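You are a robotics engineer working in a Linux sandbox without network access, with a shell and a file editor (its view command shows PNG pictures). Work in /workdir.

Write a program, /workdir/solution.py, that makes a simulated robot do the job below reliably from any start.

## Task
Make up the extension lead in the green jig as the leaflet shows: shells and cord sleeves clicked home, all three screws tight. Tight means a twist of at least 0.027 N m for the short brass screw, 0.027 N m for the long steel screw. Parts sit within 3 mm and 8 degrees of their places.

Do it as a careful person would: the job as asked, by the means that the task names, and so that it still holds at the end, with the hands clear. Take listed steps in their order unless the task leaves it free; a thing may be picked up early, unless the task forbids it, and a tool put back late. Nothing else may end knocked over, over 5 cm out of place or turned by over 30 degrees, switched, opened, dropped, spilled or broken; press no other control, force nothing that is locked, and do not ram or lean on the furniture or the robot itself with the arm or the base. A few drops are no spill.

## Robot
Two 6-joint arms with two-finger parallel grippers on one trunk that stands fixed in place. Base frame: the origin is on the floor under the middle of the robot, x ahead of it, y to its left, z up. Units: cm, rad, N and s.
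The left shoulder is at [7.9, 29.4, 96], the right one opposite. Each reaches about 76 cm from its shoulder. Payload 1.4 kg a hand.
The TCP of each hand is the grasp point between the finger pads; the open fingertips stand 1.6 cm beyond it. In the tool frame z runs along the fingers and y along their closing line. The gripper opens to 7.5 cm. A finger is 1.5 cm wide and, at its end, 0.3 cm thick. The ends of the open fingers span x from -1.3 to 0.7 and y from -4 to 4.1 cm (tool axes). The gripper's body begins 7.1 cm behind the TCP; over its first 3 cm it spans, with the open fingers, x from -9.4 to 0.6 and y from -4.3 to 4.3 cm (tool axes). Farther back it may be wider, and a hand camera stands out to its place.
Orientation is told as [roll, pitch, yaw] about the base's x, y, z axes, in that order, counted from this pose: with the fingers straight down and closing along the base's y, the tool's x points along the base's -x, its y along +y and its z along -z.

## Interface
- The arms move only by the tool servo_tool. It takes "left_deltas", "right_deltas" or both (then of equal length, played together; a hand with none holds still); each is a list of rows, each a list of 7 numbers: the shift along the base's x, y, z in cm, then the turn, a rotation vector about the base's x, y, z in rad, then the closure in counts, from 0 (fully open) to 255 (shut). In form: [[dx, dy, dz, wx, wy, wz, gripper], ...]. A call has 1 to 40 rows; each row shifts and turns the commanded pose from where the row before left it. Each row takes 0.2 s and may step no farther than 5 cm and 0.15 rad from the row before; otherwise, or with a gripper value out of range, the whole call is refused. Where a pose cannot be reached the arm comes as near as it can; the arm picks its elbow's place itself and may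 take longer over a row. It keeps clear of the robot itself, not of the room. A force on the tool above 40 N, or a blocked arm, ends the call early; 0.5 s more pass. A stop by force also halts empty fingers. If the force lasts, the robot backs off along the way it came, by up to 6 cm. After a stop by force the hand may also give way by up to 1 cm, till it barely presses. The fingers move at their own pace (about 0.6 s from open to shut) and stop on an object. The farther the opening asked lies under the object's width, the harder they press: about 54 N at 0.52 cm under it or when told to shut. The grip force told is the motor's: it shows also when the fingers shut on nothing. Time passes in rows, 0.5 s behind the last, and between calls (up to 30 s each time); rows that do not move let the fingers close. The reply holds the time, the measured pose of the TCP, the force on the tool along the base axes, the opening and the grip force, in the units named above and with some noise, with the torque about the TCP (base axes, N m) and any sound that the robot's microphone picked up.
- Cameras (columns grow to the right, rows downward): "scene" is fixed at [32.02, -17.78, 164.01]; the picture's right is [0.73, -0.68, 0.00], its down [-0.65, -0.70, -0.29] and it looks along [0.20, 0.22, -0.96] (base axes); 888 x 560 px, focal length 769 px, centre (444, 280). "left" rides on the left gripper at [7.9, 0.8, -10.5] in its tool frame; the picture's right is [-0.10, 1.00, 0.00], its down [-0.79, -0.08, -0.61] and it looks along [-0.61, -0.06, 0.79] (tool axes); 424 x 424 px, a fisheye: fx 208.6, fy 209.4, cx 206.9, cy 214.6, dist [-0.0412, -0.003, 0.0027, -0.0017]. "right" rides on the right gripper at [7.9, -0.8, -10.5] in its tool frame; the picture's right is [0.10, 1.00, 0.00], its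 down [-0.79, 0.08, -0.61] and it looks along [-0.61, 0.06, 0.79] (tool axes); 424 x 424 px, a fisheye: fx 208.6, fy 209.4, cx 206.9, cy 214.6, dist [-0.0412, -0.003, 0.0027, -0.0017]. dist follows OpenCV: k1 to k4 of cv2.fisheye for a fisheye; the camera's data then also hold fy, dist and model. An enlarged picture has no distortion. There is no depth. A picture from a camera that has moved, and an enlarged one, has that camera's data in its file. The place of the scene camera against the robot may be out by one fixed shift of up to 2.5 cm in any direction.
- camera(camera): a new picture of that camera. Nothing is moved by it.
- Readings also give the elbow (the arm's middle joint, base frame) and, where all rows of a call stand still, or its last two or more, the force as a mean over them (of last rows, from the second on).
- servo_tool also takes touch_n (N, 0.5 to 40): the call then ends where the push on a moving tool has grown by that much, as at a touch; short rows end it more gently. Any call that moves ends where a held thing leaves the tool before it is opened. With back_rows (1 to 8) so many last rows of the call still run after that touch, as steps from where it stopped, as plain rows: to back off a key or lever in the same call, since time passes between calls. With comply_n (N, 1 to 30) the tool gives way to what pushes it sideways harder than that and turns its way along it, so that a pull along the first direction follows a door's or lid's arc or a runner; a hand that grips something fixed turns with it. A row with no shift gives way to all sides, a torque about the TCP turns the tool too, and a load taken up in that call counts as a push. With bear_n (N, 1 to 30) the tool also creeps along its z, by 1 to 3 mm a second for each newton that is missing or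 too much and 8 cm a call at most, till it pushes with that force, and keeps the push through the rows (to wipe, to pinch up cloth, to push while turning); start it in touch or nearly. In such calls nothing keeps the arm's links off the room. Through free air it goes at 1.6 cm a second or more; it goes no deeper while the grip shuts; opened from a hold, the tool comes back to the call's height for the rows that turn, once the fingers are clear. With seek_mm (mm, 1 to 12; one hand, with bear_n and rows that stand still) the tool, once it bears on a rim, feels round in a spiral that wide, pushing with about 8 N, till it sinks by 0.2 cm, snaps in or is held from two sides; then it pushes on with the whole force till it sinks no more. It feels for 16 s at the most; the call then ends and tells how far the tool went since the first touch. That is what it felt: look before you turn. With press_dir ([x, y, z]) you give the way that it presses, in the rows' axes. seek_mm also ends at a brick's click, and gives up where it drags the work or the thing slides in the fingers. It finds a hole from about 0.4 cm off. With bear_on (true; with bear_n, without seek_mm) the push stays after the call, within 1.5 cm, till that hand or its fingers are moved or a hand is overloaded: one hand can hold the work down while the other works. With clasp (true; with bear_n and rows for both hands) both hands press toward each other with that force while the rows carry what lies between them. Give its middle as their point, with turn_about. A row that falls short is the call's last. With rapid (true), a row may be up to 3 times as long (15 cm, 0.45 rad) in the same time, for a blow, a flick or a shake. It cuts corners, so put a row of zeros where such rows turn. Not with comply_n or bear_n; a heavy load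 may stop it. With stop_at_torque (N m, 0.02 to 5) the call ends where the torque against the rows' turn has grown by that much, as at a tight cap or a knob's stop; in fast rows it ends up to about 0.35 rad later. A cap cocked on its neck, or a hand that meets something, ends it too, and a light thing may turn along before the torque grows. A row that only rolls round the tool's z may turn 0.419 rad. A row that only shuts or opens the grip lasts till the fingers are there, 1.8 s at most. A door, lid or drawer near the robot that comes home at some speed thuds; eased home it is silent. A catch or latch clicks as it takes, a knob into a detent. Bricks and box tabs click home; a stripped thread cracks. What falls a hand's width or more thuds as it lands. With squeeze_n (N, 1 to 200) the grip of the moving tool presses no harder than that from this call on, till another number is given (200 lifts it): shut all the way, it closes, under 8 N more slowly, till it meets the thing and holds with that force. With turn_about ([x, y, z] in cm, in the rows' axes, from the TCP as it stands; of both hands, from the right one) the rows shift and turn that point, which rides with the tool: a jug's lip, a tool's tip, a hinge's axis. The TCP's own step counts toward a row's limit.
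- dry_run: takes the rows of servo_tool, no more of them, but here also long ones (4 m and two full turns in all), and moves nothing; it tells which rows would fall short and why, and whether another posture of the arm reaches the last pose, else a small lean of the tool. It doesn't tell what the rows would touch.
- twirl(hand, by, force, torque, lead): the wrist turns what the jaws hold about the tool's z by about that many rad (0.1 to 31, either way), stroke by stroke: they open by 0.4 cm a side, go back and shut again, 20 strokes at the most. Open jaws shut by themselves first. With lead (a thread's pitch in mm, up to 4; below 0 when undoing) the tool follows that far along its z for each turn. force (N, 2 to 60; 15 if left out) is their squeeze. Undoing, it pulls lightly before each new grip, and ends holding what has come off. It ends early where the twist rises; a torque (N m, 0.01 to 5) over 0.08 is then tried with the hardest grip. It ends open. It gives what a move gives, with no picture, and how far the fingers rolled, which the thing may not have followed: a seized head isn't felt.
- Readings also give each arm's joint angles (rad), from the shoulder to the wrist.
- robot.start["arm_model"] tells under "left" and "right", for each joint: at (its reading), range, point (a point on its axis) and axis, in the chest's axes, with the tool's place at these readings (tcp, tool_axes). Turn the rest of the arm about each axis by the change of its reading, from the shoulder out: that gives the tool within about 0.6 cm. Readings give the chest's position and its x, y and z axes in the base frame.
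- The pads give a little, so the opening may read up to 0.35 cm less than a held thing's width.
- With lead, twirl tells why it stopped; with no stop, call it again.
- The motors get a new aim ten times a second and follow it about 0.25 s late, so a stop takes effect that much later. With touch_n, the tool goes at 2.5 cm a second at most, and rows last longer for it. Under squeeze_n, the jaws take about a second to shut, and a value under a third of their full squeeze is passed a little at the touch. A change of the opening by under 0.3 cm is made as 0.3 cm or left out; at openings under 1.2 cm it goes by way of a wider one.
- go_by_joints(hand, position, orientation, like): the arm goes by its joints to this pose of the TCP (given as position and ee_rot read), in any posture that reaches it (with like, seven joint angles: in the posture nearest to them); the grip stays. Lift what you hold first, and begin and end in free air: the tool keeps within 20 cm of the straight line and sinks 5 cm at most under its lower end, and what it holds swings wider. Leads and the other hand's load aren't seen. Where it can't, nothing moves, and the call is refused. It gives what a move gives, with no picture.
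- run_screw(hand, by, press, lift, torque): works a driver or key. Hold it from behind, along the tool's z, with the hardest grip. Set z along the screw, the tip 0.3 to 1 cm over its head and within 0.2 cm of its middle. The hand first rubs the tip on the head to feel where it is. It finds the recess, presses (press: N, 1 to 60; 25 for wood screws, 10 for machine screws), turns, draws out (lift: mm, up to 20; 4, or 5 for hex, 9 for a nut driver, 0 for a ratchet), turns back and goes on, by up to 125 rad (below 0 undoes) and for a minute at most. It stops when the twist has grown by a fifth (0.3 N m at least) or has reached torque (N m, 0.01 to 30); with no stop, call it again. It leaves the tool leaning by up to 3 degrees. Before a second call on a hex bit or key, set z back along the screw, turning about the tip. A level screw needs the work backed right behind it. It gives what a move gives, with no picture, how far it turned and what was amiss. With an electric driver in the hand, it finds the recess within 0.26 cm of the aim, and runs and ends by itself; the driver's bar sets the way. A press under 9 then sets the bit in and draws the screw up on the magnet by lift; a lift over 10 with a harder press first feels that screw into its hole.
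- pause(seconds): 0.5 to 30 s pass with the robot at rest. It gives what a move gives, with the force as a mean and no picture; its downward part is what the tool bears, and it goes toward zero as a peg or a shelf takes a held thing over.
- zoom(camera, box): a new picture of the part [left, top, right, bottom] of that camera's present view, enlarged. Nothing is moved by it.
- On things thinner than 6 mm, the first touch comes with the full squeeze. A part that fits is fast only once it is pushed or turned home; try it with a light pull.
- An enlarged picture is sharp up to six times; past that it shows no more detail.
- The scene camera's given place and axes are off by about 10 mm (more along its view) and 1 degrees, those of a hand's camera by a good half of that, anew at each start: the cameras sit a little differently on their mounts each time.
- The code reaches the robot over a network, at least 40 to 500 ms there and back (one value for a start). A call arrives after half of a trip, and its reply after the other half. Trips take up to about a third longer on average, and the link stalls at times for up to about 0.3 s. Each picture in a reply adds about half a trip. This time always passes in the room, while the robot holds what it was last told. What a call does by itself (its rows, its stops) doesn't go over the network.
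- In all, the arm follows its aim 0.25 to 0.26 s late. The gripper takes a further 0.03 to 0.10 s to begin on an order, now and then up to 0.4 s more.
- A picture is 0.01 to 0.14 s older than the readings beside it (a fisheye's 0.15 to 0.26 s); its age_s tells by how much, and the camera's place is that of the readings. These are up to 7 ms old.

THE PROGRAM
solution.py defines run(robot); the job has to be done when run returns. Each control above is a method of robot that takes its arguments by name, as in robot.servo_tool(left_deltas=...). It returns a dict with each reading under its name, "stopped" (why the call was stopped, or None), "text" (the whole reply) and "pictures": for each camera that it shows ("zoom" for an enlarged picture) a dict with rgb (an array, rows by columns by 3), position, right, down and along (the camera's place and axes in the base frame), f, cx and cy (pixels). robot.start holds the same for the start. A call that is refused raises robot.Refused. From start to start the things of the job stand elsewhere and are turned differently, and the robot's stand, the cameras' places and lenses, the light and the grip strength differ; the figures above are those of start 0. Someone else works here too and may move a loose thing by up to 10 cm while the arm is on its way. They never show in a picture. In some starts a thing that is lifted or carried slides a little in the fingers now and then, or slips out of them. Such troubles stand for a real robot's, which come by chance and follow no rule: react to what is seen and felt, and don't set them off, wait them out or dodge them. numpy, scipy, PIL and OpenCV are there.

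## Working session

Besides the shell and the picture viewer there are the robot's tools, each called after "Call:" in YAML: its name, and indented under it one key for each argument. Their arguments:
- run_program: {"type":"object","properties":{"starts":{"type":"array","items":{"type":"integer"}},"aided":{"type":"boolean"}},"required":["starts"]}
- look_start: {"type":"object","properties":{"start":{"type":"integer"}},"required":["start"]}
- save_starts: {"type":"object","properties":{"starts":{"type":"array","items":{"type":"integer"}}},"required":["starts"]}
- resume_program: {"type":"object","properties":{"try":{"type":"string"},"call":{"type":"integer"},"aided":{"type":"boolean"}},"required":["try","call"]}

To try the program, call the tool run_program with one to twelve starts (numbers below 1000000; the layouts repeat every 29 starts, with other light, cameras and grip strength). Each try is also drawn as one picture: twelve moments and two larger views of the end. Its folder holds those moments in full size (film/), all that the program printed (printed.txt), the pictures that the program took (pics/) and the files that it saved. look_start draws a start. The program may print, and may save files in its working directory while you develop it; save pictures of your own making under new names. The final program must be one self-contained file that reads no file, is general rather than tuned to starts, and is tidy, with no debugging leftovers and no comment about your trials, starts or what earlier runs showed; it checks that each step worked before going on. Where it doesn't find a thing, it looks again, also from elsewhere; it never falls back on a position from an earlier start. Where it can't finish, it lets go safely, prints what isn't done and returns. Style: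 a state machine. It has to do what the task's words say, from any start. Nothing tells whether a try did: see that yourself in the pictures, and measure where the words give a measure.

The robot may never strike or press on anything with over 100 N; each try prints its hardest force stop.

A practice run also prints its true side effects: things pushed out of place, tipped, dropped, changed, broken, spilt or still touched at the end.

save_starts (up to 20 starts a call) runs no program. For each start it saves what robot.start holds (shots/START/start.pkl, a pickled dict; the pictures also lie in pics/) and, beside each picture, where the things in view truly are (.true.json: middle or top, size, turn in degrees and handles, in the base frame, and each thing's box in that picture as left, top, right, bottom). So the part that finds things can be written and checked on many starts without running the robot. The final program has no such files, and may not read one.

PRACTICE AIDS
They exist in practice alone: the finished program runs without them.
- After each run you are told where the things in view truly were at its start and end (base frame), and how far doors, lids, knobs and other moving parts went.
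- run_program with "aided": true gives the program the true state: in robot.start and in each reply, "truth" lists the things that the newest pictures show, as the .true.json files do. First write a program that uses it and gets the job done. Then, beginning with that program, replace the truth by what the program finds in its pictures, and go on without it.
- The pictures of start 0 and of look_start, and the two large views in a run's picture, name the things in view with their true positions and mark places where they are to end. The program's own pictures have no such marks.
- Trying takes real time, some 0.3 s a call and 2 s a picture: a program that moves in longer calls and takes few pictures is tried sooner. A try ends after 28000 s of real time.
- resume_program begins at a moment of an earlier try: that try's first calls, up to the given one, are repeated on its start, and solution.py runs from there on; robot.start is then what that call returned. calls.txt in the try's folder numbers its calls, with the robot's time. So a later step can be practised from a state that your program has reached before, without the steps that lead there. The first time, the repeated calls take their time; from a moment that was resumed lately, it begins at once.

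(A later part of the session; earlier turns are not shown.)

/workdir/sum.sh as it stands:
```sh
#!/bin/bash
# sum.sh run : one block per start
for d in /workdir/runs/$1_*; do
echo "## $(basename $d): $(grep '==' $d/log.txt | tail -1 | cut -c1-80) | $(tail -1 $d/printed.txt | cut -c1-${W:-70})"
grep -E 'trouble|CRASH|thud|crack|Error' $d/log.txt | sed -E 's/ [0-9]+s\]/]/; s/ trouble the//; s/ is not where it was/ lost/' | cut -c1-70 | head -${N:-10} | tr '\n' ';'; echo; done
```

Call:
run_program:
  starts: [42,43,44,45,46,47,48,29,59,60,62,64]
  aided: true

```text
start 42: the program ran to its end; ended at 2651 s after 1314 calls; force stops 0; side effects: none; picture: runs/080_start42/film.png
truly, at the start (base frame, cm): brass prong middle [52.1, 3.1, 73.3], turned 13.0 degrees; brass contact rail middle [46.1, 21.7, 72.9], turned 117.0 degrees; brass prong middle [41.9, -7.2, 72.3], turned 87.0 degrees; brass contact rail middle [52.8, 27.1, 72.5], turned 12.0 degrees; white lower shell middle [60.8, -0.5, 74.0], turned -90.0 degrees; cream lower shell middle [61.0, 8.5, 74.0], turned -90.0 degrees; white upper shell middle [54.6, -0.5, 74.0], turned -90.0 degrees; cream upper shell middle [51.5, 29.1, 72.6], turned 11.0 degrees; white cord sleeve middle [57.0, -26.1, 74.0], turned -90.0 degrees; black cord sleeve middle [51.2, -26.6, 74.0], turned -90.0 degrees; long steel screw middle [56.9, 15.6, 73.2], turned 165.0 degrees; long steel screw middle [54.4, 6.0, 73.2], turned -65.0 degrees; green jig middle [53.8, -12.0, 74.4], turned -90.0 degrees; yellow flat screwdriver middle [60.1, 16.8, 79.7], turned -90.0 degrees; lead work board middle [53.8, -15.0, 74.6], turned -90.0 degrees; short grey cord middle [53.8, -39.6, 73.3]
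truly, at the end (base frame, cm): brass prong middle [53.7, -13.1, 75.0], turned -99.0 degrees; brass contact rail middle [48.3, -11.3, 75.2], turned 76.0 degrees; brass prong middle [55.7, -13.6, 75.0], turned -105.0 degrees; brass contact rail middle [50.2, -11.7, 75.2], turned 76.0 degrees; white lower shell middle [54.2, -15.5, 74.8], turned -104.0 degrees; cream lower shell middle [49.1, -12.0, 74.9], turned -104.0 degrees; white upper shell middle [54.6, -0.5, 74.0], turned -90.0 degrees; cream upper shell middle [51.5, 29.2, 72.6], turned 12.0 degrees; white cord sleeve middle [58.0, -25.6, 74.0], turned -91.0 degrees; black cord sleeve middle [54.9, -10.8, 75.4], turned 45.0 degrees; short brass screw middle [52.2, 7.7, 73.2], turned -135.0 degrees; long steel screw middle [56.8, 15.5, 73.2], turned -125.0 degrees; long steel screw middle [54.4, 6.0, 73.2], turned -136.0 degrees; extension cord middle [48.2, 48.2, 67.3]; short grey cord middle [55.8, -29.4, 73.8]; black lamp plug middle [73.5, -45.9, 72.7], turned -150.0 degrees
truly, parts that move: pliers handle turns from 0 (shut) to 36 (open) degrees: 0 at the start, 0 to 0 on the way, 0 at the end

start 43: the program ran to its end; ended at 1773 s after 606 calls; force stops 0; side effects: none; picture: runs/080_start43/film.png
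truly, at the start (base frame, cm): brass prong middle [50.0, -3.7, 73.8], turned 34.0 degrees; brass contact rail middle [48.8, 3.5, 74.3], turned -90.0 degrees; brass prong middle [42.1, -1.8, 72.4], turned 72.0 degrees; brass contact rail middle [46.5, 21.5, 72.5], turned -29.0 degrees; white lower shell middle [60.8, -5.5, 74.0], turned -90.0 degrees; cream lower shell middle [61.0, 3.5, 74.0], turned -90.0 degrees; white upper shell middle [54.6, -5.5, 74.0], turned -90.0 degrees; cream upper shell middle [54.3, 3.5, 73.6], turned -90.0 degrees; white cord sleeve middle [57.0, -31.1, 74.0], turned -90.0 degrees; black cord sleeve middle [51.2, -31.6, 74.0], turned -90.0 degrees; long steel screw middle [43.8, 11.4, 73.2], turned -7.0 degrees; yellow flat screwdriver middle [60.1, 11.8, 79.7], turned -90.0 degrees; green jig middle [53.8, -17.0, 74.4], turned -90.0 degrees; lead work board middle [53.8, -20.0, 74.6], turned -90.0 degrees; orange tester screwdriver middle [68.0, 15.1, 72.6], turned -12.0 degrees
truly, at the end (base frame, cm): brass prong middle [56.1, -17.0, 75.0], turned -90.0 degrees; brass contact rail middle [48.8, 3.5, 74.3], turned -90.0 degrees; brass prong middle [42.1, -1.8, 72.4], turned 72.0 degrees; brass contact rail middle [46.5, 21.5, 72.5], turned -29.0 degrees; white lower shell middle [57.0, -19.2, 74.8], turned -90.0 degrees; cream lower shell middle [51.2, -17.0, 74.9], turned -90.0 degrees; white upper shell middle [54.6, -5.5, 74.0], turned -90.0 degrees; cream upper shell middle [54.3, 3.5, 73.6], turned -90.0 degrees; white cord sleeve middle [57.0, -31.1, 74.0], turned -90.0 degrees; black cord sleeve middle [51.2, -31.6, 74.0], turned -90.0 degrees; green jig middle [53.8, -17.0, 74.4], turned -90.0 degrees; lead work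 board middle [53.8, -20.0, 74.6], turned -90.0 degrees; short grey cord middle [53.8, -44.6, 73.3]; yellow flat screwdriver middle [60.1, 11.8, 79.7], turned -90.0 degrees; extension cord middle [48.2, 43.2, 67.3]; pliers handle middle [59.7, 54.4, 81.0], turned to 0.0 degrees (shut 0.0, open 36.0)
truly, parts that move: pliers handle turns from 0 (shut) to 36 (open) degrees: 0 at the start, 0 to 0 on the way, 0 at the end
Not done (the arms are in each other's way): prong not fitted, rail not fitted, rail not fitted, black sleeve not fitted, white sleeve not fitted, cream upper shell not fitted, white upper shell not fitted, steel screw not fitted, steel screw not fitted, brass screw not fitted.

start 44: the program ran to its end; ended at 1604 s after 509 calls; force stops 0; side effects: none; picture: runs/080_start44/film.png
truly, at the start (base frame, cm): brass prong middle [31.5, -16.1, 72.3], turned -69.0 degrees; brass contact rail middle [36.2, 6.1, 73.5], turned 89.0 degrees; brass prong middle [31.9, 2.7, 72.3], turned 150.0 degrees; brass contact rail middle [36.8, 19.9, 72.5], turned 164.0 degrees; white lower shell middle [50.8, -5.5, 74.0], turned -90.0 degrees; cream lower shell middle [51.0, 3.5, 74.0], turned -90.0 degrees; white upper shell middle [44.6, -5.5, 74.0], turned -90.0 degrees; cream upper shell middle [44.2, 21.0, 72.6], turned -43.0 degrees; white cord sleeve middle [47.0, -31.1, 74.0], turned -90.0 degrees; black cord sleeve middle [41.2, -31.6, 74.0], turned -90.0 degrees; long steel screw middle [44.0, 6.2, 73.2], turned -162.0 degrees; pliers handle middle [49.7, 54.4, 81.0], turned to 0.0 degrees (shut 0.0, open 36.0); steel pliers middle [50.2, 53.2, 80.9], turned -90.0 degrees; insulating tape roll middle [56.4, 57.1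, 81.4], turned -70.0 degrees; black screwdriver middle [51.6, 62.0, 81.4], turned 95.0 degrees; extension cord middle [38.2, 43.2, 67.3]
truly, at the end (base frame, cm): brass prong middle [31.5, -16.1, 72.3], turned -69.0 degrees; brass contact rail middle [36.2, 6.1, 73.5], turned 89.0 degrees; brass prong middle [31.9, 2.7, 72.3], turned 150.0 degrees; brass contact rail middle [36.8, 19.9, 72.5], turned 164.0 degrees; white lower shell middle [47.0, -19.2, 74.8], turned -90.0 degrees; cream lower shell middle [41.2, -17.0, 74.9], turned -90.0 degrees; white upper shell middle [44.6, -5.5, 74.0], turned -90.0 degrees; cream upper shell middle [44.2, 21.0, 72.6], turned -43.0 degrees; white cord sleeve middle [47.0, -31.1, 74.0], turned -90.0 degrees; black cord sleeve middle [41.2, -31.6, 74.0], turned -90.0 degrees; green jig middle [43.8, -17.0, 74.4], turned -90.0 degrees; lead work board middle [43.8, -20.0, 74.6], turned -90.0 degrees; yellow flat screwdriver middle [50.1, 11.8, 79.7], turned -90.0 degrees; short grey cord middle [43.8, -44.6, 73.3]; extension cord middle [38.2, 43.2, 67.3]; steel pliers middle [50.2, 53.2, 80.9], turned -90.0 degrees
truly, parts that move: pliers handle turns from 0 (shut) to 36 (open) degrees: 0 at the start, 0 to 0 on the way, 0 at the end
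Not done (the arms are in each other's way): prong not fitted, prong not fitted, rail not fitted, rail not fitted, black sleeve not fitted, white sleeve not fitted, cream upper shell not fitted, white upper shell not fitted, steel screw not fitted, steel screw not fitted, brass screw not fitted.

start 45: the program ran to its end; ended at 1749 s after 659 calls; force stops 0; side effects: none; picture: runs/080_start45/film.png
truly, at the start (base frame, cm): brass prong middle [41.6, 7.1, 72.3], turned 80.0 degrees; brass contact rail middle [50.5, 41.3, 72.5], turned 35.0 degrees; brass prong middle [49.8, 17.6, 73.3], turned 119.0 degrees; brass contact rail middle [50.3, 28.7, 73.5], turned 12.0 degrees; white lower shell middle [60.8, 14.5, 74.0], turned -90.0 degrees; cream lower shell middle [61.0, 23.5, 74.0], turned -90.0 degrees; white upper shell middle [54.6, 14.5, 74.0], turned -90.0 degrees; cream upper shell middle [54.3, 23.5, 73.6], turned -90.0 degrees; white cord sleeve middle [57.0, -11.1, 74.0], turned -90.0 degrees; black cord sleeve middle [51.2, -11.6, 74.0], turned -90.0 degrees; short brass screw middle [57.2, 37.9, 72.2], turned 62.0 degrees; long steel screw middle [48.5, 47.1, 72.2], turned -30.0 degrees; long steel screw middle [50.7, 25.2, 73.2], turned -133.0 degrees; green jig middle [53.8, 3.0, 74.4], turned -90.0 degrees; lead work board middle [53.8, 0.0, 74.6], turned -90.0 degrees; short grey cord middle [53.8, -24.6, 73.3]
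truly, at the end (base frame, cm): brass prong middle [41.6, 7.1, 72.3], turned 80.0 degrees; brass contact rail middle [50.5, 41.3, 72.5], turned 35.0 degrees; brass prong middle [49.8, 17.5, 73.3], turned 119.0 degrees; brass contact rail middle [50.3, 28.7, 73.5], turned 12.0 degrees; white lower shell middle [55.7, 0.7, 74.8], turned -87.0 degrees; cream lower shell middle [49.8, 2.6, 74.9], turned -87.0 degrees; white upper shell middle [54.6, 14.5, 74.0], turned -90.0 degrees; cream upper shell middle [54.3, 23.5, 73.6], turned -90.0 degrees; white cord sleeve middle [57.0, -11.1, 74.0], turned -90.0 degrees; black cord sleeve middle [51.2, -11.6, 74.0], turned -90.0 degrees; short brass screw middle [57.2, 37.9, 72.2], turned 62.0 degrees; long steel screw middle [48.5, 47.1, 72.2], turned -30.0 degrees; long steel screw middle [50.7, 25.1, 73.2], turned -63.0 degrees; yellow flat screwdriver middle [60.1, 31.8, 79.7], turned -90.0 degrees; short grey cord middle [53.8, -24.6, 73.3]; green jig middle [52.4, 2.8, 74.4], turned -87.0 degrees
Not done (the arms are in each other's way): prong not fitted, prong not fitted, rail not fitted, rail not fitted, black sleeve not fitted, white sleeve not fitted, cream upper shell not fitted, white upper shell not fitted, steel screw not fitted, steel screw not fitted, brass screw not fitted, jig not put back.

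start 46: the program ran to its end; ended at 1875 s after 961 calls; force stops 0; side effects: none; picture: runs/080_start46/film.png
truly, at the start (base frame, cm): brass prong middle [45.1, 6.4, 73.3], turned 176.0 degrees; brass contact rail middle [45.0, 19.2, 73.5], turned -44.0 degrees; brass prong middle [42.1, 11.1, 72.2], turned 80.0 degrees; brass contact rail middle [50.0, 33.9, 72.5], turned 101.0 degrees; white lower shell middle [60.8, 9.5, 74.0], turned -90.0 degrees; cream lower shell middle [61.0, 18.5, 74.0], turned -90.0 degrees; white upper shell middle [54.6, 9.5, 74.0], turned -90.0 degrees; cream upper shell middle [54.3, 18.5, 73.6], turned -90.0 degrees; white cord sleeve middle [57.0, -16.1, 74.0], turned -90.0 degrees; black cord sleeve middle [51.2, -16.6, 74.0], turned -90.0 degrees; short brass screw middle [55.4, 26.9, 73.2], turned -113.0 degrees; long steel screw middle [44.0, 24.2, 73.2], turned -19.0 degrees; long steel screw middle [49.9, 24.5, 73.2], turned 50.0 degrees; green jig middle [53.8, -2.0, 74.4], turned -90.0 degrees; lead work board middle [53.8, -5.0, 74.6], turned -90.0 degrees; yellow flat screwdriver middle [60.1, 26.8, 79.7], turned -90.0 degrees
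truly, at the end (base frame, cm): brass contact rail middle [45.0, 19.2, 73.5], turned -44.0 degrees; brass prong middle [46.2, 13.2, 73.2], turned 90.0 degrees; brass contact rail middle [50.0, 33.9, 72.5], turned 101.0 degrees; white lower shell middle [55.2, -5.1, 74.8], turned -96.0 degrees; cream lower shell middle [49.6, -2.3, 74.9], turned -96.0 degrees; white upper shell middle [54.6, 9.5, 74.0], turned -90.0 degrees; cream upper shell middle [54.3, 18.5, 73.6], turned -90.0 degrees; white cord sleeve middle [57.0, -16.1, 74.0], turned -90.0 degrees; black cord sleeve middle [51.2, -16.6, 74.0], turned -90.0 degrees; short brass screw middle [55.5, 26.9, 73.2], turned -48.0 degrees; long steel screw middle [44.0, 24.1, 73.2], turned -90.0 degrees; long steel screw middle [50.0, 24.4, 73.2], turned -21.0 degrees; yellow flat screwdriver middle [60.1, 26.8, 79.7], turned -90.0 degrees; short grey cord middle [53.8, -29.6, 73.3]; green jig middle [52.2, -2.6, 74.4], turned -95.0 degrees; lead work board middle [53.8, -5.0, 74.6], turned -90.0 degrees
Not done (the fingers cannot get at the prong): prong not fitted, rail not fitted, rail not fitted, black sleeve not fitted, white sleeve not fitted, cream upper shell not fitted, white upper shell not fitted, steel screw not fitted, steel screw not fitted, brass screw not fitted, jig not put back.

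start 47: the program ran to its end; ended at 2266 s after 821 calls; force stops 0; side effects: none; picture: runs/080_start47/film.png
truly, at the start (base frame, cm): brass prong middle [44.6, 3.2, 73.3], turned 165.0 degrees; brass contact rail middle [45.4, 26.4, 72.5], turned 180.0 degrees; brass prong middle [40.6, 1.0, 74.2], turned -137.0 degrees; brass contact rail middle [40.3, 8.5, 74.3], turned -90.0 degrees; white lower shell middle [55.8, -0.5, 74.0], turned -90.0 degrees; cream lower shell middle [56.0, 8.5, 74.0], turned -90.0 degrees; white upper shell middle [49.6, -0.5, 74.0], turned -90.0 degrees; cream upper shell middle [49.3, 8.5, 73.6], turned -90.0 degrees; white cord sleeve middle [52.0, -26.1, 74.0], turned -90.0 degrees; black cord sleeve middle [46.2, -26.6, 74.0], turned -90.0 degrees; long steel screw middle [41.4, 13.8, 73.2], turned -98.0 degrees; long steel screw middle [43.1, 17.4, 73.2], turned -68.0 degrees; green jig middle [48.8, -12.0, 74.4], turned -90.0 degrees; lead work board middle [48.8, -15.0, 74.6], turned -90.0 degrees; extension cord middle [43.2, 48.2, 67.3]; pliers handle middle [54.7, 59.4, 81.0], turned to 0.0 degrees (shut 0.0, open 36.0)
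truly, at the end (base frame, cm): brass prong middle [51.1, -12.0, 75.0], turned -90.0 degrees; brass contact rail middle [47.2, -11.6, 75.2], turned 90.0 degrees; brass contact rail middle [45.3, -11.6, 75.2], turned -90.0 degrees; white lower shell middle [52.0, -14.2, 74.8], turned -90.0 degrees; cream lower shell middle [46.2, -12.0, 74.9], turned -90.0 degrees; white upper shell middle [49.6, -0.5, 74.0], turned -90.0 degrees; cream upper shell middle [49.3, 8.5, 73.6], turned -90.0 degrees; white cord sleeve middle [52.0, -26.1, 74.0], turned -90.0 degrees; black cord sleeve middle [46.2, -26.6, 74.0], turned -90.0 degrees; long steel screw middle [43.2, 17.4, 73.2], turned -68.0 degrees; yellow flat screwdriver middle [55.1, 16.8, 79.7], turned -90.0 degrees; short grey cord middle [48.8, -39.6, 73.3]; lead work board middle [48.8, -15.0, 74.6], turned -90.0 degrees; green jig middle [48.8, -12.0, 74.4], turned -90.0 degrees; extension cord middle [43.2, 48.2, 67.3]; three-way socket block middle [63.7, 32.3, 73.0], turned -171.0 degrees
truly, parts that move: pliers handle turns from 0 (shut) to 36 (open) degrees: 0 at the start, 0 to 0 on the way, 0 at the end
Not done (the arms are in each other's way): black sleeve not fitted, white sleeve not fitted, cream upper shell not fitted, white upper shell not fitted, steel screw not fitted, steel screw not fitted, brass screw not fitted.

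start 48: the program ran to its end; ended at 2469 s after 1029 calls; force stops 1, the hardest at 40 N; side effects: none; picture: runs/080_start48/film.png
truly, at the start (base frame, cm): brass prong middle [45.2, 3.4, 73.3], turned 50.0 degrees; brass contact rail middle [50.9, 22.0, 72.2], turned 0.0 degrees; brass prong middle [38.5, -4.5, 73.3], turned -93.0 degrees; brass contact rail middle [42.0, 6.7, 73.5], turned -100.0 degrees; white lower shell middle [55.8, -0.5, 74.0], turned -90.0 degrees; cream lower shell middle [56.0, 8.5, 74.0], turned -90.0 degrees; white upper shell middle [49.6, -0.5, 74.0], turned -90.0 degrees; cream upper shell middle [49.3, 8.5, 73.6], turned -90.0 degrees; white cord sleeve middle [52.0, -26.1, 74.0], turned -90.0 degrees; black cord sleeve middle [46.2, -26.6, 74.0], turned -90.0 degrees; yellow flat screwdriver middle [55.1, 16.8, 79.7], turned -90.0 degrees; green jig middle [48.8, -12.0, 74.4], turned -90.0 degrees; lead work board middle [48.8, -15.0, 74.6], turned -90.0 degrees; orange tester screwdriver middle [63.0, 20.1, 72.6], turned -12.0 degrees; white plug middle [67.2, 17.9, 74.0], turned 161.0 degrees; white plug middle [67.8, 14.1, 73.3], turned -151.0 degrees
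truly, at the end (base frame, cm): brass prong middle [51.1, -12.0, 75.0], turned -91.0 degrees; brass contact rail middle [47.1, -11.5, 75.2], turned -90.0 degrees; brass prong middle [52.9, -12.0, 75.0], turned -90.0 degrees; brass contact rail middle [45.2, -11.6, 75.2], turned -90.0 degrees; white lower shell middle [52.0, -14.2, 74.8], turned -90.0 degrees; cream lower shell middle [46.2, -12.0, 74.9], turned -90.0 degrees; white upper shell middle [49.6, -0.5, 74.0], turned -90.0 degrees; cream upper shell middle [49.3, 8.5, 73.6], turned -90.0 degrees; white cord sleeve middle [52.0, -26.1, 74.0], turned -90.0 degrees; black cord sleeve middle [46.2, -26.6, 74.0], turned -90.0 degrees; extension cord middle [43.2, 48.2, 67.3]; short grey cord middle [48.8, -39.6, 73.3]; black lamp plug middle [68.5, -45.9, 72.7], turned -150.0 degrees; outlet switch middle [76.9, -40.2, 75.9], turned to -12.0 degrees (shut -12.0, open 12.0); steel pliers middle [55.2, 58.2, 80.9], turned -90.0 degrees; pliers handle middle [54.7, 59.4, 81.0], turned to 0.0 degrees (shut 0.0, open 36.0)
truly, parts that move: outlet switch turns from -12 (shut) to 12 (open) degrees: -12 at the start, -12 to -12 on the way, -12 at the end; top bench drawer slides from 0 (shut) to 414 (open) mm: 0 at the start, 0 to 0 on the way, 0 at the end; lamp switch turns from -12 (shut) to 12 (open) degrees: -12 at the start, -12 to -12 on the way, -12 at the end; pliers handle turns from 0 (shut) to 36 (open) degrees: 0 at the start, 0 to 0 on the way, 0 at the end

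start 29: the program ran to its end; ended at 3920 s after 1875 calls; force stops 0; side effects: none; picture: runs/080_start29/film.png
truly, at the start (base frame, cm): brass prong middle [51.5, 6.3, 73.3], turned 98.0 degrees; brass contact rail middle [49.3, 27.2, 72.2], turned 156.0 degrees; brass prong middle [46.6, 7.3, 73.3], turned 139.0 degrees; brass contact rail middle [48.4, 12.8, 73.5], turned 2.0 degrees; white lower shell middle [60.8, 4.5, 74.0], turned -90.0 degrees; cream lower shell middle [61.0, 13.5, 74.0], turned -90.0 degrees; white upper shell middle [54.6, 4.5, 74.0], turned -90.0 degrees; cream upper shell middle [54.3, 13.5, 73.6], turned -90.0 degrees; white cord sleeve middle [57.0, -21.1, 74.0], turned -90.0 degrees; black cord sleeve middle [51.2, -21.6, 74.0], turned -90.0 degrees; long steel screw middle [55.1, 21.5, 73.2], turned 63.0 degrees; yellow flat screwdriver middle [60.1, 21.8, 79.7], turned -90.0 degrees; green jig middle [53.8, -7.0, 74.4], turned -90.0 degrees; lead work board middle [53.8, -10.0, 74.6], turned -90.0 degrees
truly, at the end (base frame, cm): brass prong middle [55.3, -9.0, 75.0], turned -105.0 degrees; brass contact rail middle [49.9, -6.9, 75.2], turned 74.0 degrees; brass prong middle [53.4, -8.5, 75.0], turned -106.0 degrees; brass contact rail middle [48.0, -6.4, 75.2], turned 74.0 degrees; white lower shell middle [53.8, -10.9, 74.8], turned -105.0 degrees; cream lower shell middle [48.8, -7.1, 74.9], turned -106.0 degrees; white upper shell middle [54.6, 4.5, 74.0], turned -90.0 degrees; cream upper shell middle [54.4, 13.5, 73.6], turned -90.0 degrees; white cord sleeve middle [59.0, -4.5, 75.1], turned -117.0 degrees; black cord sleeve middle [62.4, -8.0, 73.6], turned -72.0 degrees; short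 brass screw middle [53.1, 20.7, 73.2], turned -68.0 degrees; long steel screw middle [55.3, 21.5, 73.2], turned -7.0 degrees; long steel screw middle [42.3, 21.3, 72.2], turned 157.0 degrees; extension cord middle [48.2, 53.2, 67.3]; short grey cord middle [54.9, -19.0, 74.0]; steel pliers middle [60.2, 63.2, 80.9], turned -90.0 degrees
truly, parts that move: outlet switch turns from -12 (shut) to 12 (open) degrees: -12 at the start, -12 to -12 on the way, -12 at the end; pliers handle turns from 0 (shut) to 36 (open) degrees: 0 at the start, 0 to 0 on the way, 0 at the end

start 59: the program ran to its end; ended at 4539 s after 2403 calls; force stops 0; side effects: none; picture: runs/080_start59/film.png
truly, at the start (base frame, cm): brass prong middle [49.4, 12.2, 73.3], turned 104.0 degrees; brass contact rail middle [48.8, 18.5, 74.3], turned -90.0 degrees; brass prong middle [45.7, 12.9, 73.3], turned -6.0 degrees; brass contact rail middle [54.1, 24.3, 73.5], turned 20.0 degrees; cream lower shell middle [61.0, 18.5, 74.0], turned -90.0 degrees; white upper shell middle [54.6, 9.5, 74.0], turned -90.0 degrees; cream upper shell middle [57.1, 34.3, 73.1], turned 90.0 degrees; white cord sleeve middle [57.0, -16.1, 74.0], turned -90.0 degrees; black cord sleeve middle [51.2, -16.6, 74.0], turned -90.0 degrees; long steel screw middle [50.0, 36.2, 72.2], turned -16.0 degrees; long steel screw middle [46.2, 32.0, 72.2], turned 13.0 degrees; green jig middle [53.8, -2.0, 74.4], turned -90.0 degrees; lead work board middle [53.8, -5.0, 74.6], turned -90.0 degrees; yellow flat screwdriver middle [60.1, 26.8, 79.7], turned -90.0 degrees; short grey cord middle [53.8, -29.6, 73.3]
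truly, at the end (base frame, cm): brass prong middle [56.3, -2.7, 75.0], turned -92.0 degrees; brass contact rail middle [48.6, -1.8, 75.2], turned -92.0 degrees; brass prong middle [54.4, -2.5, 75.0], turned -92.0 degrees; brass contact rail middle [50.5, -1.8, 75.2], turned -93.0 degrees; white lower shell middle [55.2, -4.8, 74.8], turned -93.0 degrees; cream lower shell middle [49.5, -2.3, 74.9], turned -93.0 degrees; white upper shell middle [54.7, 9.5, 74.0], turned -90.0 degrees; cream upper shell middle [57.1, 34.4, 73.1], turned 90.0 degrees; white cord sleeve middle [57.1, -16.1, 74.0], turned -90.0 degrees; black cord sleeve middle [49.4, -7.1, 75.5], turned -82.0 degrees; long steel screw middle [50.0, 36.2, 72.2], turned -16.0 degrees; long steel screw middle [46.2, 32.0, 72.2], turned 13.0 degrees; yellow flat screwdriver middle [60.2, 26.9, 79.7], turned -90.0 degrees; short grey cord middle [53.7, -25.5, 73.4]; green jig middle [52.1, -2.5, 74.4], turned -93.0 degrees; lead work board middle [53.9, -4.9, 74.6], turned -90.0 degrees
Not done (the black sleeve does not click): black sleeve not fitted, white sleeve not fitted, cream upper shell not fitted, white upper shell not fitted, steel screw not fitted, steel screw not fitted, brass screw not fitted, jig not put back.

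start 60: the program ran to its end; ended at 4601 s after 2324 calls; force stops 0; side effects: none; picture: runs/080_start60/film.png
truly, at the start (base frame, cm): brass prong middle [36.1, 15.5, 72.2], turned 44.0 degrees; brass contact rail middle [44.7, 16.8, 73.5], turned 109.0 degrees; brass prong middle [36.5, 11.7, 72.3], turned 6.0 degrees; brass contact rail middle [40.3, 18.5, 74.3], turned -90.0 degrees; white lower shell middle [55.8, 9.5, 74.0], turned -90.0 degrees; cream lower shell middle [56.0, 18.5, 74.0], turned -90.0 degrees; white upper shell middle [49.6, 9.5, 74.0], turned -90.0 degrees; cream upper shell middle [49.3, 18.5, 73.6], turned -90.0 degrees; white cord sleeve middle [52.0, -16.1, 74.0], turned -90.0 degrees; black cord sleeve middle [46.2, -16.6, 74.0], turned -90.0 degrees; long steel screw middle [39.2, 29.2, 73.2], turned 80.0 degrees; yellow flat screwdriver middle [55.1, 26.8, 79.7], turned -90.0 degrees; green jig middle [48.8, -2.0, 74.4], turned -90.0 degrees; lead work board middle [48.8, -5.0, 74.6], turned -90.0 degrees; orange tester screwdriver middle [63.0, 30.1, 72.6], turned -12.0 degrees; white plug middle [67.2, 27.9, 74.0], turned 161.0 degrees
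truly, at the end (base frame, cm): brass prong middle [52.2, -2.9, 75.0], turned -97.0 degrees; brass contact rail middle [44.6, -1.5, 75.2], turned 84.0 degrees; brass prong middle [50.3, -2.6, 75.0], turned -97.0 degrees; brass contact rail middle [46.5, -1.6, 75.2], turned -97.0 degrees; white lower shell middle [51.0, -4.9, 74.8], turned -97.0 degrees; cream lower shell middle [45.5, -2.0, 74.9], turned -97.0 degrees; white upper shell middle [49.8, 9.6, 74.0], turned -90.0 degrees; cream upper shell middle [49.5, 18.6, 73.6], turned -90.0 degrees; white cord sleeve middle [52.0, -16.1, 74.0], turned -90.0 degrees; black cord sleeve middle [45.1, -6.8, 75.5], turned -83.0 degrees; long steel screw middle [39.4, 29.4, 73.2], turned 14.0 degrees; long steel screw middle [49.7, 31.8, 72.2], turned 99.0 degrees; yellow flat screwdriver middle [55.2, 26.9, 79.7], turned -90.0 degrees; short grey cord middle [48.7, -25.3, 73.4]; orange tester screwdriver middle [63.0, 30.1, 72.6], turned -12.0 degrees; lead work board middle [49.0, -4.9, 74.6], turned -90.0 degrees
truly, parts that move: right box flap turns from 0 (shut) to 212 (open) degrees: 212 at the start, 212 to 212 on the way, 212 at the end
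Not done (the black sleeve does not click): black sleeve not fitted, white sleeve not fitted, cream upper shell not fitted, white upper shell not fitted, steel screw not fitted, steel screw not fitted, brass screw not fitted.

start 62: the program ran to its end; ended at 6551 s after 3348 calls; force stops 0; side effects: none; picture: runs/080_start62/film.png
truly, at the start (base frame, cm): brass prong middle [31.4, 4.7, 72.2], turned -56.0 degrees; brass contact rail middle [36.9, 6.6, 73.5], turned -91.0 degrees; brass prong middle [31.4, -9.3, 72.3], turned -33.0 degrees; brass contact rail middle [37.6, 17.2, 72.2], turned 166.0 degrees; white lower shell middle [50.8, -5.5, 74.0], turned -90.0 degrees; cream lower shell middle [51.0, 3.5, 74.0], turned -90.0 degrees; white upper shell middle [44.6, -5.5, 74.0], turned -90.0 degrees; cream upper shell middle [43.5, 2.9, 73.6], turned -52.0 degrees; white cord sleeve middle [47.0, -31.1, 74.0], turned -90.0 degrees; black cord sleeve middle [41.2, -31.6, 74.0], turned -90.0 degrees; long steel screw middle [34.4, 10.7, 73.2], turned -153.0 degrees; yellow flat screwdriver middle [50.1, 11.8, 79.7], turned -90.0 degrees; green jig middle [43.8, -17.0, 74.4], turned -90.0 degrees; lead work board middle [43.8, -20.0, 74.6], turned -90.0 degrees; orange tester screwdriver middle [58.0, 15.1, 72.6], turned -12.0 degrees; white plug middle [62.2, 12.9, 74.0], turned 161.0 degrees
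truly, at the end (base frame, cm): brass prong middle [46.3, -16.9, 75.0], turned -90.0 degrees; brass contact rail middle [42.5, -16.4, 75.2], turned -90.0 degrees; brass prong middle [48.2, -16.8, 75.0], turned -89.0 degrees; brass contact rail middle [40.5, -16.4, 75.2], turned -90.0 degrees; white lower shell middle [47.3, -19.1, 74.8], turned -90.0 degrees; cream lower shell middle [41.5, -16.9, 74.9], turned -90.0 degrees; white upper shell middle [47.3, -19.1, 75.5], turned -90.0 degrees; cream upper shell middle [41.5, -16.9, 75.9], turned -90.0 degrees; white cord sleeve middle [47.3, -20.4, 75.2], turned -90.0 degrees; black cord sleeve middle [41.5, -21.7, 75.3], turned -87.0 degrees; short grey cord middle [44.2, -34.6, 73.6]; green jig middle [44.1, -16.9, 74.4], turned -90.0 degrees; lead work board middle [43.9, -19.9, 74.6], turned -90.0 degrees; yellow flat screwdriver middle [50.3, 12.0, 79.7], turned -23.0 degrees; extension cord middle [38.2, 43.2, 67.3]; steel pliers middle [50.2, 53.2, 80.9], turned -90.0 degrees
The extension lead is made up.

start 64: the program ran to its end; ended at 4245 s after 2200 calls; force stops 0; side effects: none; picture: runs/080_start64/film.png
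truly, at the start (base frame, cm): brass prong middle [49.0, 11.7, 73.3], turned -158.0 degrees; brass contact rail middle [49.5, 27.2, 74.4], turned -123.0 degrees; brass prong middle [44.8, 2.8, 73.3], turned -60.0 degrees; brass contact rail middle [55.7, 35.7, 72.5], turned 84.0 degrees; white lower shell middle [60.8, 9.5, 74.0], turned -90.0 degrees; cream lower shell middle [61.0, 18.5, 74.0], turned -90.0 degrees; white upper shell middle [54.6, 9.5, 74.0], turned -90.0 degrees; cream upper shell middle [54.3, 18.5, 73.6], turned -90.0 degrees; white cord sleeve middle [57.0, -16.1, 74.0], turned -90.0 degrees; black cord sleeve middle [51.2, -16.6, 74.0], turned -90.0 degrees; long steel screw middle [56.9, 25.0, 73.2], turned -166.0 degrees; long steel screw middle [54.6, 32.3, 72.2], turned -177.0 degrees; green jig middle [53.8, -2.0, 74.4], turned -90.0 degrees; lead work board middle [53.8, -5.0, 74.6], turned -90.0 degrees; extension cord middle [48.2, 58.2, 67.3]; short grey cord middle [53.8, -29.6, 73.3]
truly, at the end (base frame, cm): brass prong middle [56.0, -2.8, 75.0], turned -94.0 degrees; brass contact rail middle [50.3, -1.8, 75.2], turned 84.0 degrees; brass prong middle [54.2, -2.6, 75.0], turned -96.0 degrees; brass contact rail middle [48.4, -1.5, 75.2], turned -96.0 degrees; white lower shell middle [54.9, -5.0, 74.8], turned -96.0 degrees; cream lower shell middle [49.3, -2.2, 74.9], turned -96.0 degrees; white upper shell middle [54.7, 9.5, 74.0], turned -90.0 degrees; cream upper shell middle [54.4, 18.5, 73.6], turned -90.0 degrees; white cord sleeve middle [57.1, -16.1, 74.0], turned -90.0 degrees; black cord sleeve middle [49.0, -7.0, 75.5], turned -81.0 degrees; long steel screw middle [56.8, 24.8, 73.2], turned -98.0 degrees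; yellow flat screwdriver middle [60.1, 26.8, 79.7], turned -90.0 degrees; short grey cord middle [53.4, -25.4, 73.4]; green jig middle [51.9, -2.5, 74.4], turned -96.0 degrees; orange tester screwdriver middle [68.0, 30.1, 72.6], turned -12.0 degrees; lead work board middle [53.9, -5.0, 74.6], turned -90.0 degrees
Not done (the black sleeve does not click): black sleeve not fitted, white sleeve not fitted, cream upper shell not fitted, white upper shell not fitted, steel screw not fitted, steel screw not fitted, brass screw not fitted, jig not put back.
```

```bash
cd /workdir; N=14 ./sum.sh 080
```

```text
## 080_start29: [1526 3180s] == FIND black sleeve real 3984 cpu 622 | 
[251] right hand is held up;[274] right hand is held up;[298] right hand is held up;[320] right hand is held up;[358] right hand is held up;[377] right hand is held up;[1039] black sleeve does not click;[1079] fingers missed the black sleeve;[1249] black sleeve does not click;[1479] black sleeve lost;[1875] trouble no black sleeve is to be seen;
## 080_start42: [1036 2074s] == FIND black sleeve real 3141 cpu 486 | 
[203] right hand is held up;[229] right hand is held up;[251] right hand is held up;[276] right hand is held up;[954] black sleeve does not click;[1006] black sleeve lost;[1314] trouble no black sleeve is to be seen;
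## 080_start43: [603 1760s] == FINISH prong real 3309 cpu 610 | Not done (the arms are in each other's way): prong not fitted, rail no
[431] arms are in each other's way;[448] arms are in each other's way;[465] arms are in each other's way;[482] arms are in each other's way;[499] arms are in each other's way;[517] arms are in each other's way;[534] arms are in each other's way;[551] arms are in each other's way;[568] arms are in each other's way;[586] arms are in each other's way;[603] arms are in each other's way;
## 080_start44: [506 1591s] == FINISH prong real 3426 cpu 675 | Not done (the arms are in each other's way): prong not fitted, prong n
[324] arms are in each other's way;[340] arms are in each other's way;[358] arms are in each other's way;[378] arms are in each other's way;[397] arms are in each other's way;[416] arms are in each other's way;[433] arms are in each other's way;[452] arms are in each other's way;[470] arms are in each other's way;[489] arms are in each other's way;[506] arms are in each other's way;
## 080_start45: [655 1734s] == FINISH prong real 3042 cpu 531 | Not done (the arms are in each other's way): prong not fitted, prong n
[253] left hand is held up;[275] left hand is held up;[296] left hand is held up;[317] right hand is held up;[476] arms are in each other's way;[493] arms are in each other's way;[511] arms are in each other's way;[529] arms are in each other's way;[547] arms are in each other's way;[564] arms are in each other's way;[583] arms are in each other's way;[601] arms are in each other's way;[619] arms are in each other's way;[637] arms are in each other's way;
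## 080_start46: [960 1863s] == FINISH prong real 2471 cpu 372 | Not done (the fingers cannot get at the prong): prong not fitted, rail
[219] right hand is held up;[242] right hand is held up;[262] left hand is held up;[283] left hand is held up;[303] left hand is held up;[960] fingers cannot get at the prong;
## 080_start47: [819 2251s] == FINISH black sleeve real 3337 cpu 548 | Not done (the arms are in each other's way): black sleeve not fitted, 
[390] fingers missed the prong;[598] rail has slipped out;[671] arms are in each other's way;[688] arms are in each other's way;[704] arms are in each other's way;[720] arms are in each other's way;[727] arms are in each other's way;[748] arms are in each other's way;[765] arms are in each other's way;[781] arms are in each other's way;[797] arms are in each other's way;[813] arms are in each other's way;[819] arms are in each other's way;
## 080_start48: [821 2109s] == FIND black sleeve real 3596 cpu 678 | 
[603] fingers missed the rail;[691] arms are in each other's way;[707] arms are in each other's way;[723] arms are in each other's way;[739] arms are in each other's way;[755] arms are in each other's way;[771] arms are in each other's way;[787] arms are in each other's way;[803] arms are in each other's way;[819] arms are in each other's way;[821] arms are in each other's way;[1029] trouble no black sleeve is to be seen;
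## 080_start59: [2401 4528s] == FINISH black sleeve real 4718 cpu 682 | Not done (the black sleeve does not click): black sleeve not fitted, w
[203] right hand is held up;[224] right hand is held up;[249] right hand is held up;[270] left hand is held up;[297] left hand is held up;[955] black sleeve does not click;[1115] black sleeve does not click;[1266] black sleeve does not click;[1298] fingers missed the black sleeve;[1452] black sleeve does not click;[1603] black sleeve does not click;[1754] black sleeve does not click;[1925] black sleeve does not click;[2075] black sleeve does not click;
## 080_start60: [2323 4595s] == FINISH black sleeve real 5282 cpu 914 | Not done (the black sleeve does not click): black sleeve not fitted, w
[212] right hand is held up;[237] right hand is held up;[256] right hand is held up;[466] prong does not sit in its place;[991] black sleeve does not click;[1167] black sleeve does not click;[1329] black sleeve does not click;[1391] right hand is held up;[1510] black sleeve does not click;[1664] black sleeve does not click;[1725] black sleeve has been moved;[1847] black sleeve does not click;[2010] black sleeve does not click;[2169] black sleeve does not click;
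## 080_start62: [3345 6537s] == FINISH  real 6583 cpu 1389 | The extension lead is made up.
[226] cream lower shell has slipped out;[490] prong does not go in;[586] prong does not go in;[774] arms are in each other's way;[821] prong lost;[1123] arms are in each other's way;[1124] arms are in each other's way;[1126] arms are in each other's way;[1282] arms are in each other's way;[1301] arms are in each other's way;[1470] cream upper shell does not click;[1956] fingers missed the brass screw;
## 080_start64: [2199 4239s] == FINISH black sleeve real 4549 cpu 670 | Not done (the black sleeve does not click): black sleeve not fitted, w
[243] right hand is held up;[267] right hand is held up;[288] right hand is held up;[311] left hand is held up;[332] left hand is held up;[818] black sleeve has been moved;[949] black sleeve does not click;[1103] black sleeve does not click;[1277] black sleeve does not click;[1429] black sleeve does not click;[1502] black sleeve does not sit in its place;[1666] black sleeve does not click;[1722] black sleeve lost;[1883] black sleeve does not click;
```

```bash
cd /workdir && awk '{n=substr($1,2)+0} n>=300 && n<=342' runs/080_start44/log.txt | cut -c1-170; awk '$1>=300 && $1<=342' runs/080_start44/trace.txt | cut -c1-200
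```

```text
[303 630s] look #76 r 0.72 u2=7 jig:0.80/1353(75) white_lower:0.67/2154(65) | w:-0.00,-0.00,0.00,-0.0,0.0,-0.0 j:-0.02,-0.00,-0.00,0.0,0.0,0.0
[306 633s] look #77 r 0.72 u2=3 jig:0.82/1295(76) white_lower:0.66/2045(63) | w:-0.00,-0.00,0.00,0.0,-0.0,0.0 j:-0.01,0.00,-0.00,0.0,0.0,0.0
[315 645s] press 6 [ 0.284 -1.663 14.092] [1.762 3.239 2.105]
[316 647s] SOUND heard: snap
[316 647s] press 11 [ 0.472 -1.234 17.794] [1.75  3.13  1.939]
[317 648s] press 15 [ 0.867 -1.527 22.806] [1.711 3.129 1.878]
[320 655s] == NEXT prong real 927 cpu 152
[320 655s] TRUE [2.2 3.2 1.8 0.  0. ] est [2.23 3.22 1.74]
[320 655s] == PICK prong real 927 cpu 152
[320 655s] route prong 0.138
[320 655s] route prong 2.183
[320 655s] PICK right tilt=[-10.   0.] x=[-0.9 -0.4] open=1.50 cost=0.00 gT=[-0.55  0.    1.61] w=0.40 drop=0.00 [ -0.92 -12.32  -0.73   2.    -9.59  21.04]
[323 669s] spotter 2.192
[323 669s] detour left 2.666 3 [ 1.5 31.1] [1.5   6.743]
[324 699s] trouble the arms are in each other's way
[324 699s] == RECOVER prong real 1029 cpu 180
[327 704s] look #78 r 0.66 u2=2 jig:0.66/1323(56) | h:-0.01,-0.03,0.02,0.0,-0.1,-0.1
[332 719s] look #79 r 0.67 u2=5 jig:0.70/1260(60) | h:0.02,-0.06,-0.01,0.1,-0.1,0.2
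[336 726s] look #80 r 0.56 u2=6 jig:0.54/819(33) | h:-0.08,-0.01,-0.03,-0.0,-0.0,-0.1
[337 726s] closeups #81
[337 726s] examined #82 l 0.59/0.57/0.60 u2=2 prong:0.59/1718(95) | p:-0.03,-0.03,0.03,-0.3,0.2,0.1 [94]
[337 726s] found prong 31.565 0.854 [ -0.944 -12.354  -0.701   0.028  -0.165   0.369]
[337 726s] == PICK prong real 1051 cpu 184
[337 726s] route prong 2.182
[337 726s] route prong 0.138
[337 726s] PICK right tilt=[-10.  -0.] x=[-0.9 -0.4] open=1.50 cost=0.00 gT=[-0.55  0.    1.61] w=0.40 drop=0.00 [ -0.94 -12.35  -0.7    1.63  -9.43  21.14]
[339 742s] spotter 2.189
[339 742s] detour left 2.942 3 [ 1.5   31.019] [1.5   6.707]
[340 773s] trouble the arms are in each other's way
[340 773s] == RECOVER prong real 1177 cpu 212
300 r n2  cmd   0.00   0.00   0.00 | got   0.06   0.11   0.34 | lag  -0.07   0.15   0.16 | F  -0.1  -0.1  -0.5 | qlag   0.09  -0.14  -0.17   0.04  -0.03  -0.26 | at   1.86   3.18   4.05 w0.00  
301 r n7  cmd   0.05  -0.06  -0.32 | got   0.08  -0.15  -0.44 | lag  -0.10   0.24   0.28 | F  -0.1   0.8  -0.6 | qlag   0.32  -0.65   0.36  -0.57  -0.54  -0.61 | at   1.96   2.96   3.58 w0.00  
302 r n2  cmd  -0.10   0.24  -0.14 | got  -0.10   0.31  -0.13 | lag  -0.10   0.16   0.27 | F  -0.2   1.3  -0.4 | qlag   0.28  -0.63   0.40  -0.53  -0.41  -0.22 | at   1.87   3.26   3.45 w0.00  
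304 r n3  cmd  -0.08  -0.03  -0.58 | got   0.00   0.18  -0.21 | lag  -0.14  -0.05  -0.12 | F  -0.2   1.9  -0.0 | qlag   0.30   0.02   0.25  -0.36  -0.23  -0.20 | at   1.91   3.43   3.26 w0.00  
305 r n3  cmd  -0.07  -0.19  -0.40 | got  -0.12  -0.19  -0.28 | lag  -0.09  -0.05  -0.24 | F   0.7   0.2   0.0 | qlag   0.22   0.32   0.01  -0.20  -0.19  -0.11 | at   1.78   3.24   2.98 w0.00  
307 r n3  cmd   0.04  -0.04  -0.30 | got   0.04  -0.07  -0.31 | lag  -0.06  -0.03  -0.24 | F  -1.1   0.0   0.1 | qlag   0.18   0.30   0.06  -0.28  -0.20  -0.19 | at   1.80   3.19   2.69 w0.00  
308 r n3  cmd   0.01   0.02  -0.30 | got  -0.08   0.00  -0.29 | lag   0.03  -0.01  -0.25 | F   0.5   0.1   0.7 | qlag   0.05   0.40  -0.11  -0.11  -0.18  -0.11 | at   1.71   3.19   2.40 w0.00  
309 r n3  cmd   0.07   0.02  -0.30 | got   0.03   0.09  -0.09 | lag   0.07  -0.08  -0.46 | F   1.0  -0.0   1.8 | qlag  -0.03   0.46   0.37  -0.72  -0.08  -0.09 | at   1.75   3.28   2.31 w0.00  
310 r n3  cmd   0.05  -0.04  -0.29 | got  -0.01   0.00  -0.03 | lag   0.13  -0.12  -0.72 | F  -0.0  -1.6   3.1 | qlag  -0.12   0.69   0.67  -1.26  -0.02  -0.05 | at   1.74   3.28   2.28 w0.00  
311 r n3  cmd   0.05  -0.04  -0.30 | got   0.05   0.02  -0.02 | lag   0.13  -0.18  -1.00 | F   1.1  -1.1   4.5 | qlag  -0.08   0.94   0.96  -1.79  -0.08  -0.15 | at   1.78   3.29   2.26 w0.00  
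312 r n3  cmd   0.02  -0.05  -0.30 | got  -0.01  -0.02  -0.02 | lag   0.16  -0.21  -1.28 | F   0.6  -0.5   5.7 | qlag  -0.12   1.23   1.18  -2.30  -0.08  -0.17 | at   1.77   3.28   2.24 w0.00  
313 r n3  cmd   0.03  -0.04  -0.30 | got  -0.07  -0.03  -0.03 | lag   0.26  -0.22  -1.55 | F   1.5  -3.3   7.1 | qlag  -0.03   1.86   0.63  -1.94  -0.58  -0.20 | at   1.70   3.25   2.21 w0.00  
314 r n3  cmd   0.09  -0.03  -0.29 | got   0.06   0.02  -0.02 | lag   0.29  -0.27  -1.82 | F   0.4  -3.2   7.2 | qlag   0.07   2.33   0.41  -1.90  -0.88  -0.19 | at   1.76   3.26   2.19 w0.00  
315 r n6  cmd   0.67  -1.48  -1.61 | got   0.06  -0.03  -0.12 | lag   0.91  -1.73  -3.31 | F   0.3  -1.7  14.1 | qlag   0.12   3.79   1.60  -1.72  -2.07  -0.37 | at   1.81   3.24   2.07 w0.00  
316 r n6  cmd   0.56  -1.25  -1.26 | got  -0.01  -0.11  -0.17 | lag   1.48  -2.86  -4.40 | F   0.5  -1.2  17.8 | qlag   0.15   4.89   2.56  -1.71  -3.29  -0.42 | at   1.80   3.13   1.91 w0.00  
317 r n6  cmd   0.45  -0.96  -0.95 | got  -0.04   0.00  -0.06 | lag   1.97  -3.82  -5.29 | F   0.9  -1.5  22.8 | qlag   0.09   5.94   3.19  -1.56  -4.13  -0.46 | at   1.76   3.13   1.85 w0.00  
318 r n7  cmd  -1.69   3.70   3.81 | got  -0.03   0.15   0.28 | lag   0.31  -0.27  -1.76 | F   0.9  -0.3   8.2 | qlag   0.16   1.85   1.11  -2.54  -1.14  -0.56 | at   1.73   3.27   2.13 w0.00  
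319 r n8  cmd   0.00  -0.00   2.70 | got   0.12  -0.36   0.65 | lag   0.19   0.09   0.29 | F   0.5   0.3  -0.9 | qlag   0.10  -0.61   0.19   0.09  -0.86  -0.28 | at   1.85   2.91   2.78 w0.00  
320 r n7  cmd  -0.07   0.22   2.05 | got  -0.08   0.06   1.93 | lag   0.20   0.25   0.41 | F   0.2   1.3  -1.0 | qlag   0.06  -0.47  -0.38   0.46  -0.87  -0.34 | at   1.76   2.97   4.71 w0.00  
321 r n2  cmd   0.00   0.00   0.00 | got   0.13   0.26   0.24 | lag   0.07  -0.00   0.17 | F   0.1  -0.0  -0.5 | qlag   0.05  -0.44   0.30  -0.06  -0.32  -0.29 | at   1.89   3.22   4.95 w1.51  
322 l n19 cmd -32.84  -6.61   8.37 | got -32.54  -6.87   7.86 | lag  -0.14   0.41   0.28 | F   0.0  -0.2  -1.0 | qlag   0.27   0.45  -1.05   0.20   0.07   0.31 | at -46.82  -9.26  20.90 w7.51  
323 r n13 cmd  -3.48 -15.67  -3.64 | got  -3.49 -15.71  -3.27 | lag   0.08   0.03  -0.20 | F   0.1   0.0   0.7 | qlag   0.04   0.25   0.27  -0.70  -0.31   0.24 | at  -1.51 -12.54   1.60 w1.51  
324 l EXC the arms are in each other's way [-1.2   0.19  1.14  0.75  0.46  1.3 ]
325 r n2  cmd   0.00   0.00   0.00 | got   0.07  -0.08  -0.15 | lag   0.00   0.11  -0.05 | F  -0.3   0.7  -0.3 | qlag  -0.03   0.24  -0.24   0.00  -0.12  -0.01 | at  -1.43 -12.63   1.44 w7.45  
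326 r n11 cmd   3.85   0.34   1.40 | got   3.85   0.16   1.25 | lag   0.01   0.29   0.10 | F   0.1   1.6  -0.5 | qlag  -0.43   0.07  -0.20  -0.26   0.54   0.09 | at   2.29 -12.38   2.78 w7.45  
329 r n2  cmd   0.00   0.00   0.00 | got   0.05  -0.02   0.03 | lag   0.01   0.29   0.10 | F  -0.2   0.6  -0.4 | qlag  -0.43   0.07  -0.20  -0.26   0.54   0.09 | at   2.30 -12.41   2.76 w7.45  
330 l n27 cmd -46.34   6.50 -25.49 | got -45.91   6.60 -25.67 | lag  -0.43  -0.10   0.18 | F   0.2   0.7   0.3 | qlag   1.05  -0.05  -0.37   0.62  -0.60  -1.14 | at -46.53  -8.76  21.00 w7.51  
331 r n35 cmd  -4.82  -0.45   1.12 | got  -4.65  -0.25   1.18 | lag  -0.16   0.08   0.05 | F  -0.4   0.9  -0.7 | qlag   0.23   0.04  -0.21   0.01  -0.07   0.16 | at  -2.24 -12.63   3.84 w7.45  
334 r n2  cmd   0.00   0.00   0.00 | got   0.00  -0.04   0.01 | lag  -0.16   0.08   0.05 | F  -0.2   0.5  -0.2 | qlag   0.23   0.04  -0.21   0.01  -0.07   0.16 | at  -2.23 -12.57   3.85 w7.45  
335 r n19 cmd   1.11   0.62   0.27 | got   0.91   0.53   0.25 | lag   0.04   0.18   0.07 | F   0.7  -0.1  -0.2 | qlag  -0.12  -0.25   0.36  -0.74  -0.22  -0.10 | at  -1.26 -12.13   4.00 w7.45  
338 r n2  cmd   0.00   0.00   0.00 | got   0.09   0.12   0.08 | lag  -0.03   0.04   0.01 | F  -0.4   0.2  -0.3 | qlag   0.01  -0.02   0.04  -0.17  -0.05  -0.19 | at  -1.20 -11.94   4.11 w1.45  
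339 r n19 cmd  -0.17  -0.58  -2.83 | got  -0.31  -0.50  -2.69 | lag   0.11  -0.03  -0.12 | F   0.1  -1.0   0.4 | qlag  -0.21   0.36  -0.18   0.26   0.08  -0.32 | at  -1.56 -12.56   1.49 w1.45  
340 l EXC the arms are in each other's way [-1.21  0.2   1.13  0.74  0.46  1.31]
341 r n8  cmd   0.00  -0.01   2.70 | got   0.15  -0.07   2.26 | lag  -0.03   0.03   0.32 | F  -0.8   1.3  -1.1 | qlag  -0.01  -0.56  -0.17   0.65   0.07  -0.26 | at  -1.41 -12.64   3.76 w1.45  
342 r n7  cmd   1.28  -2.40  -1.32 | got   1.15  -2.24  -0.91 | lag   0.09  -0.13  -0.09 | F  -0.5   0.4  -0.0 | qlag  -0.10   0.17   0.07   0.07   0.08   0.12 | at  -0.26 -14.87   2.86 w1.45  
```

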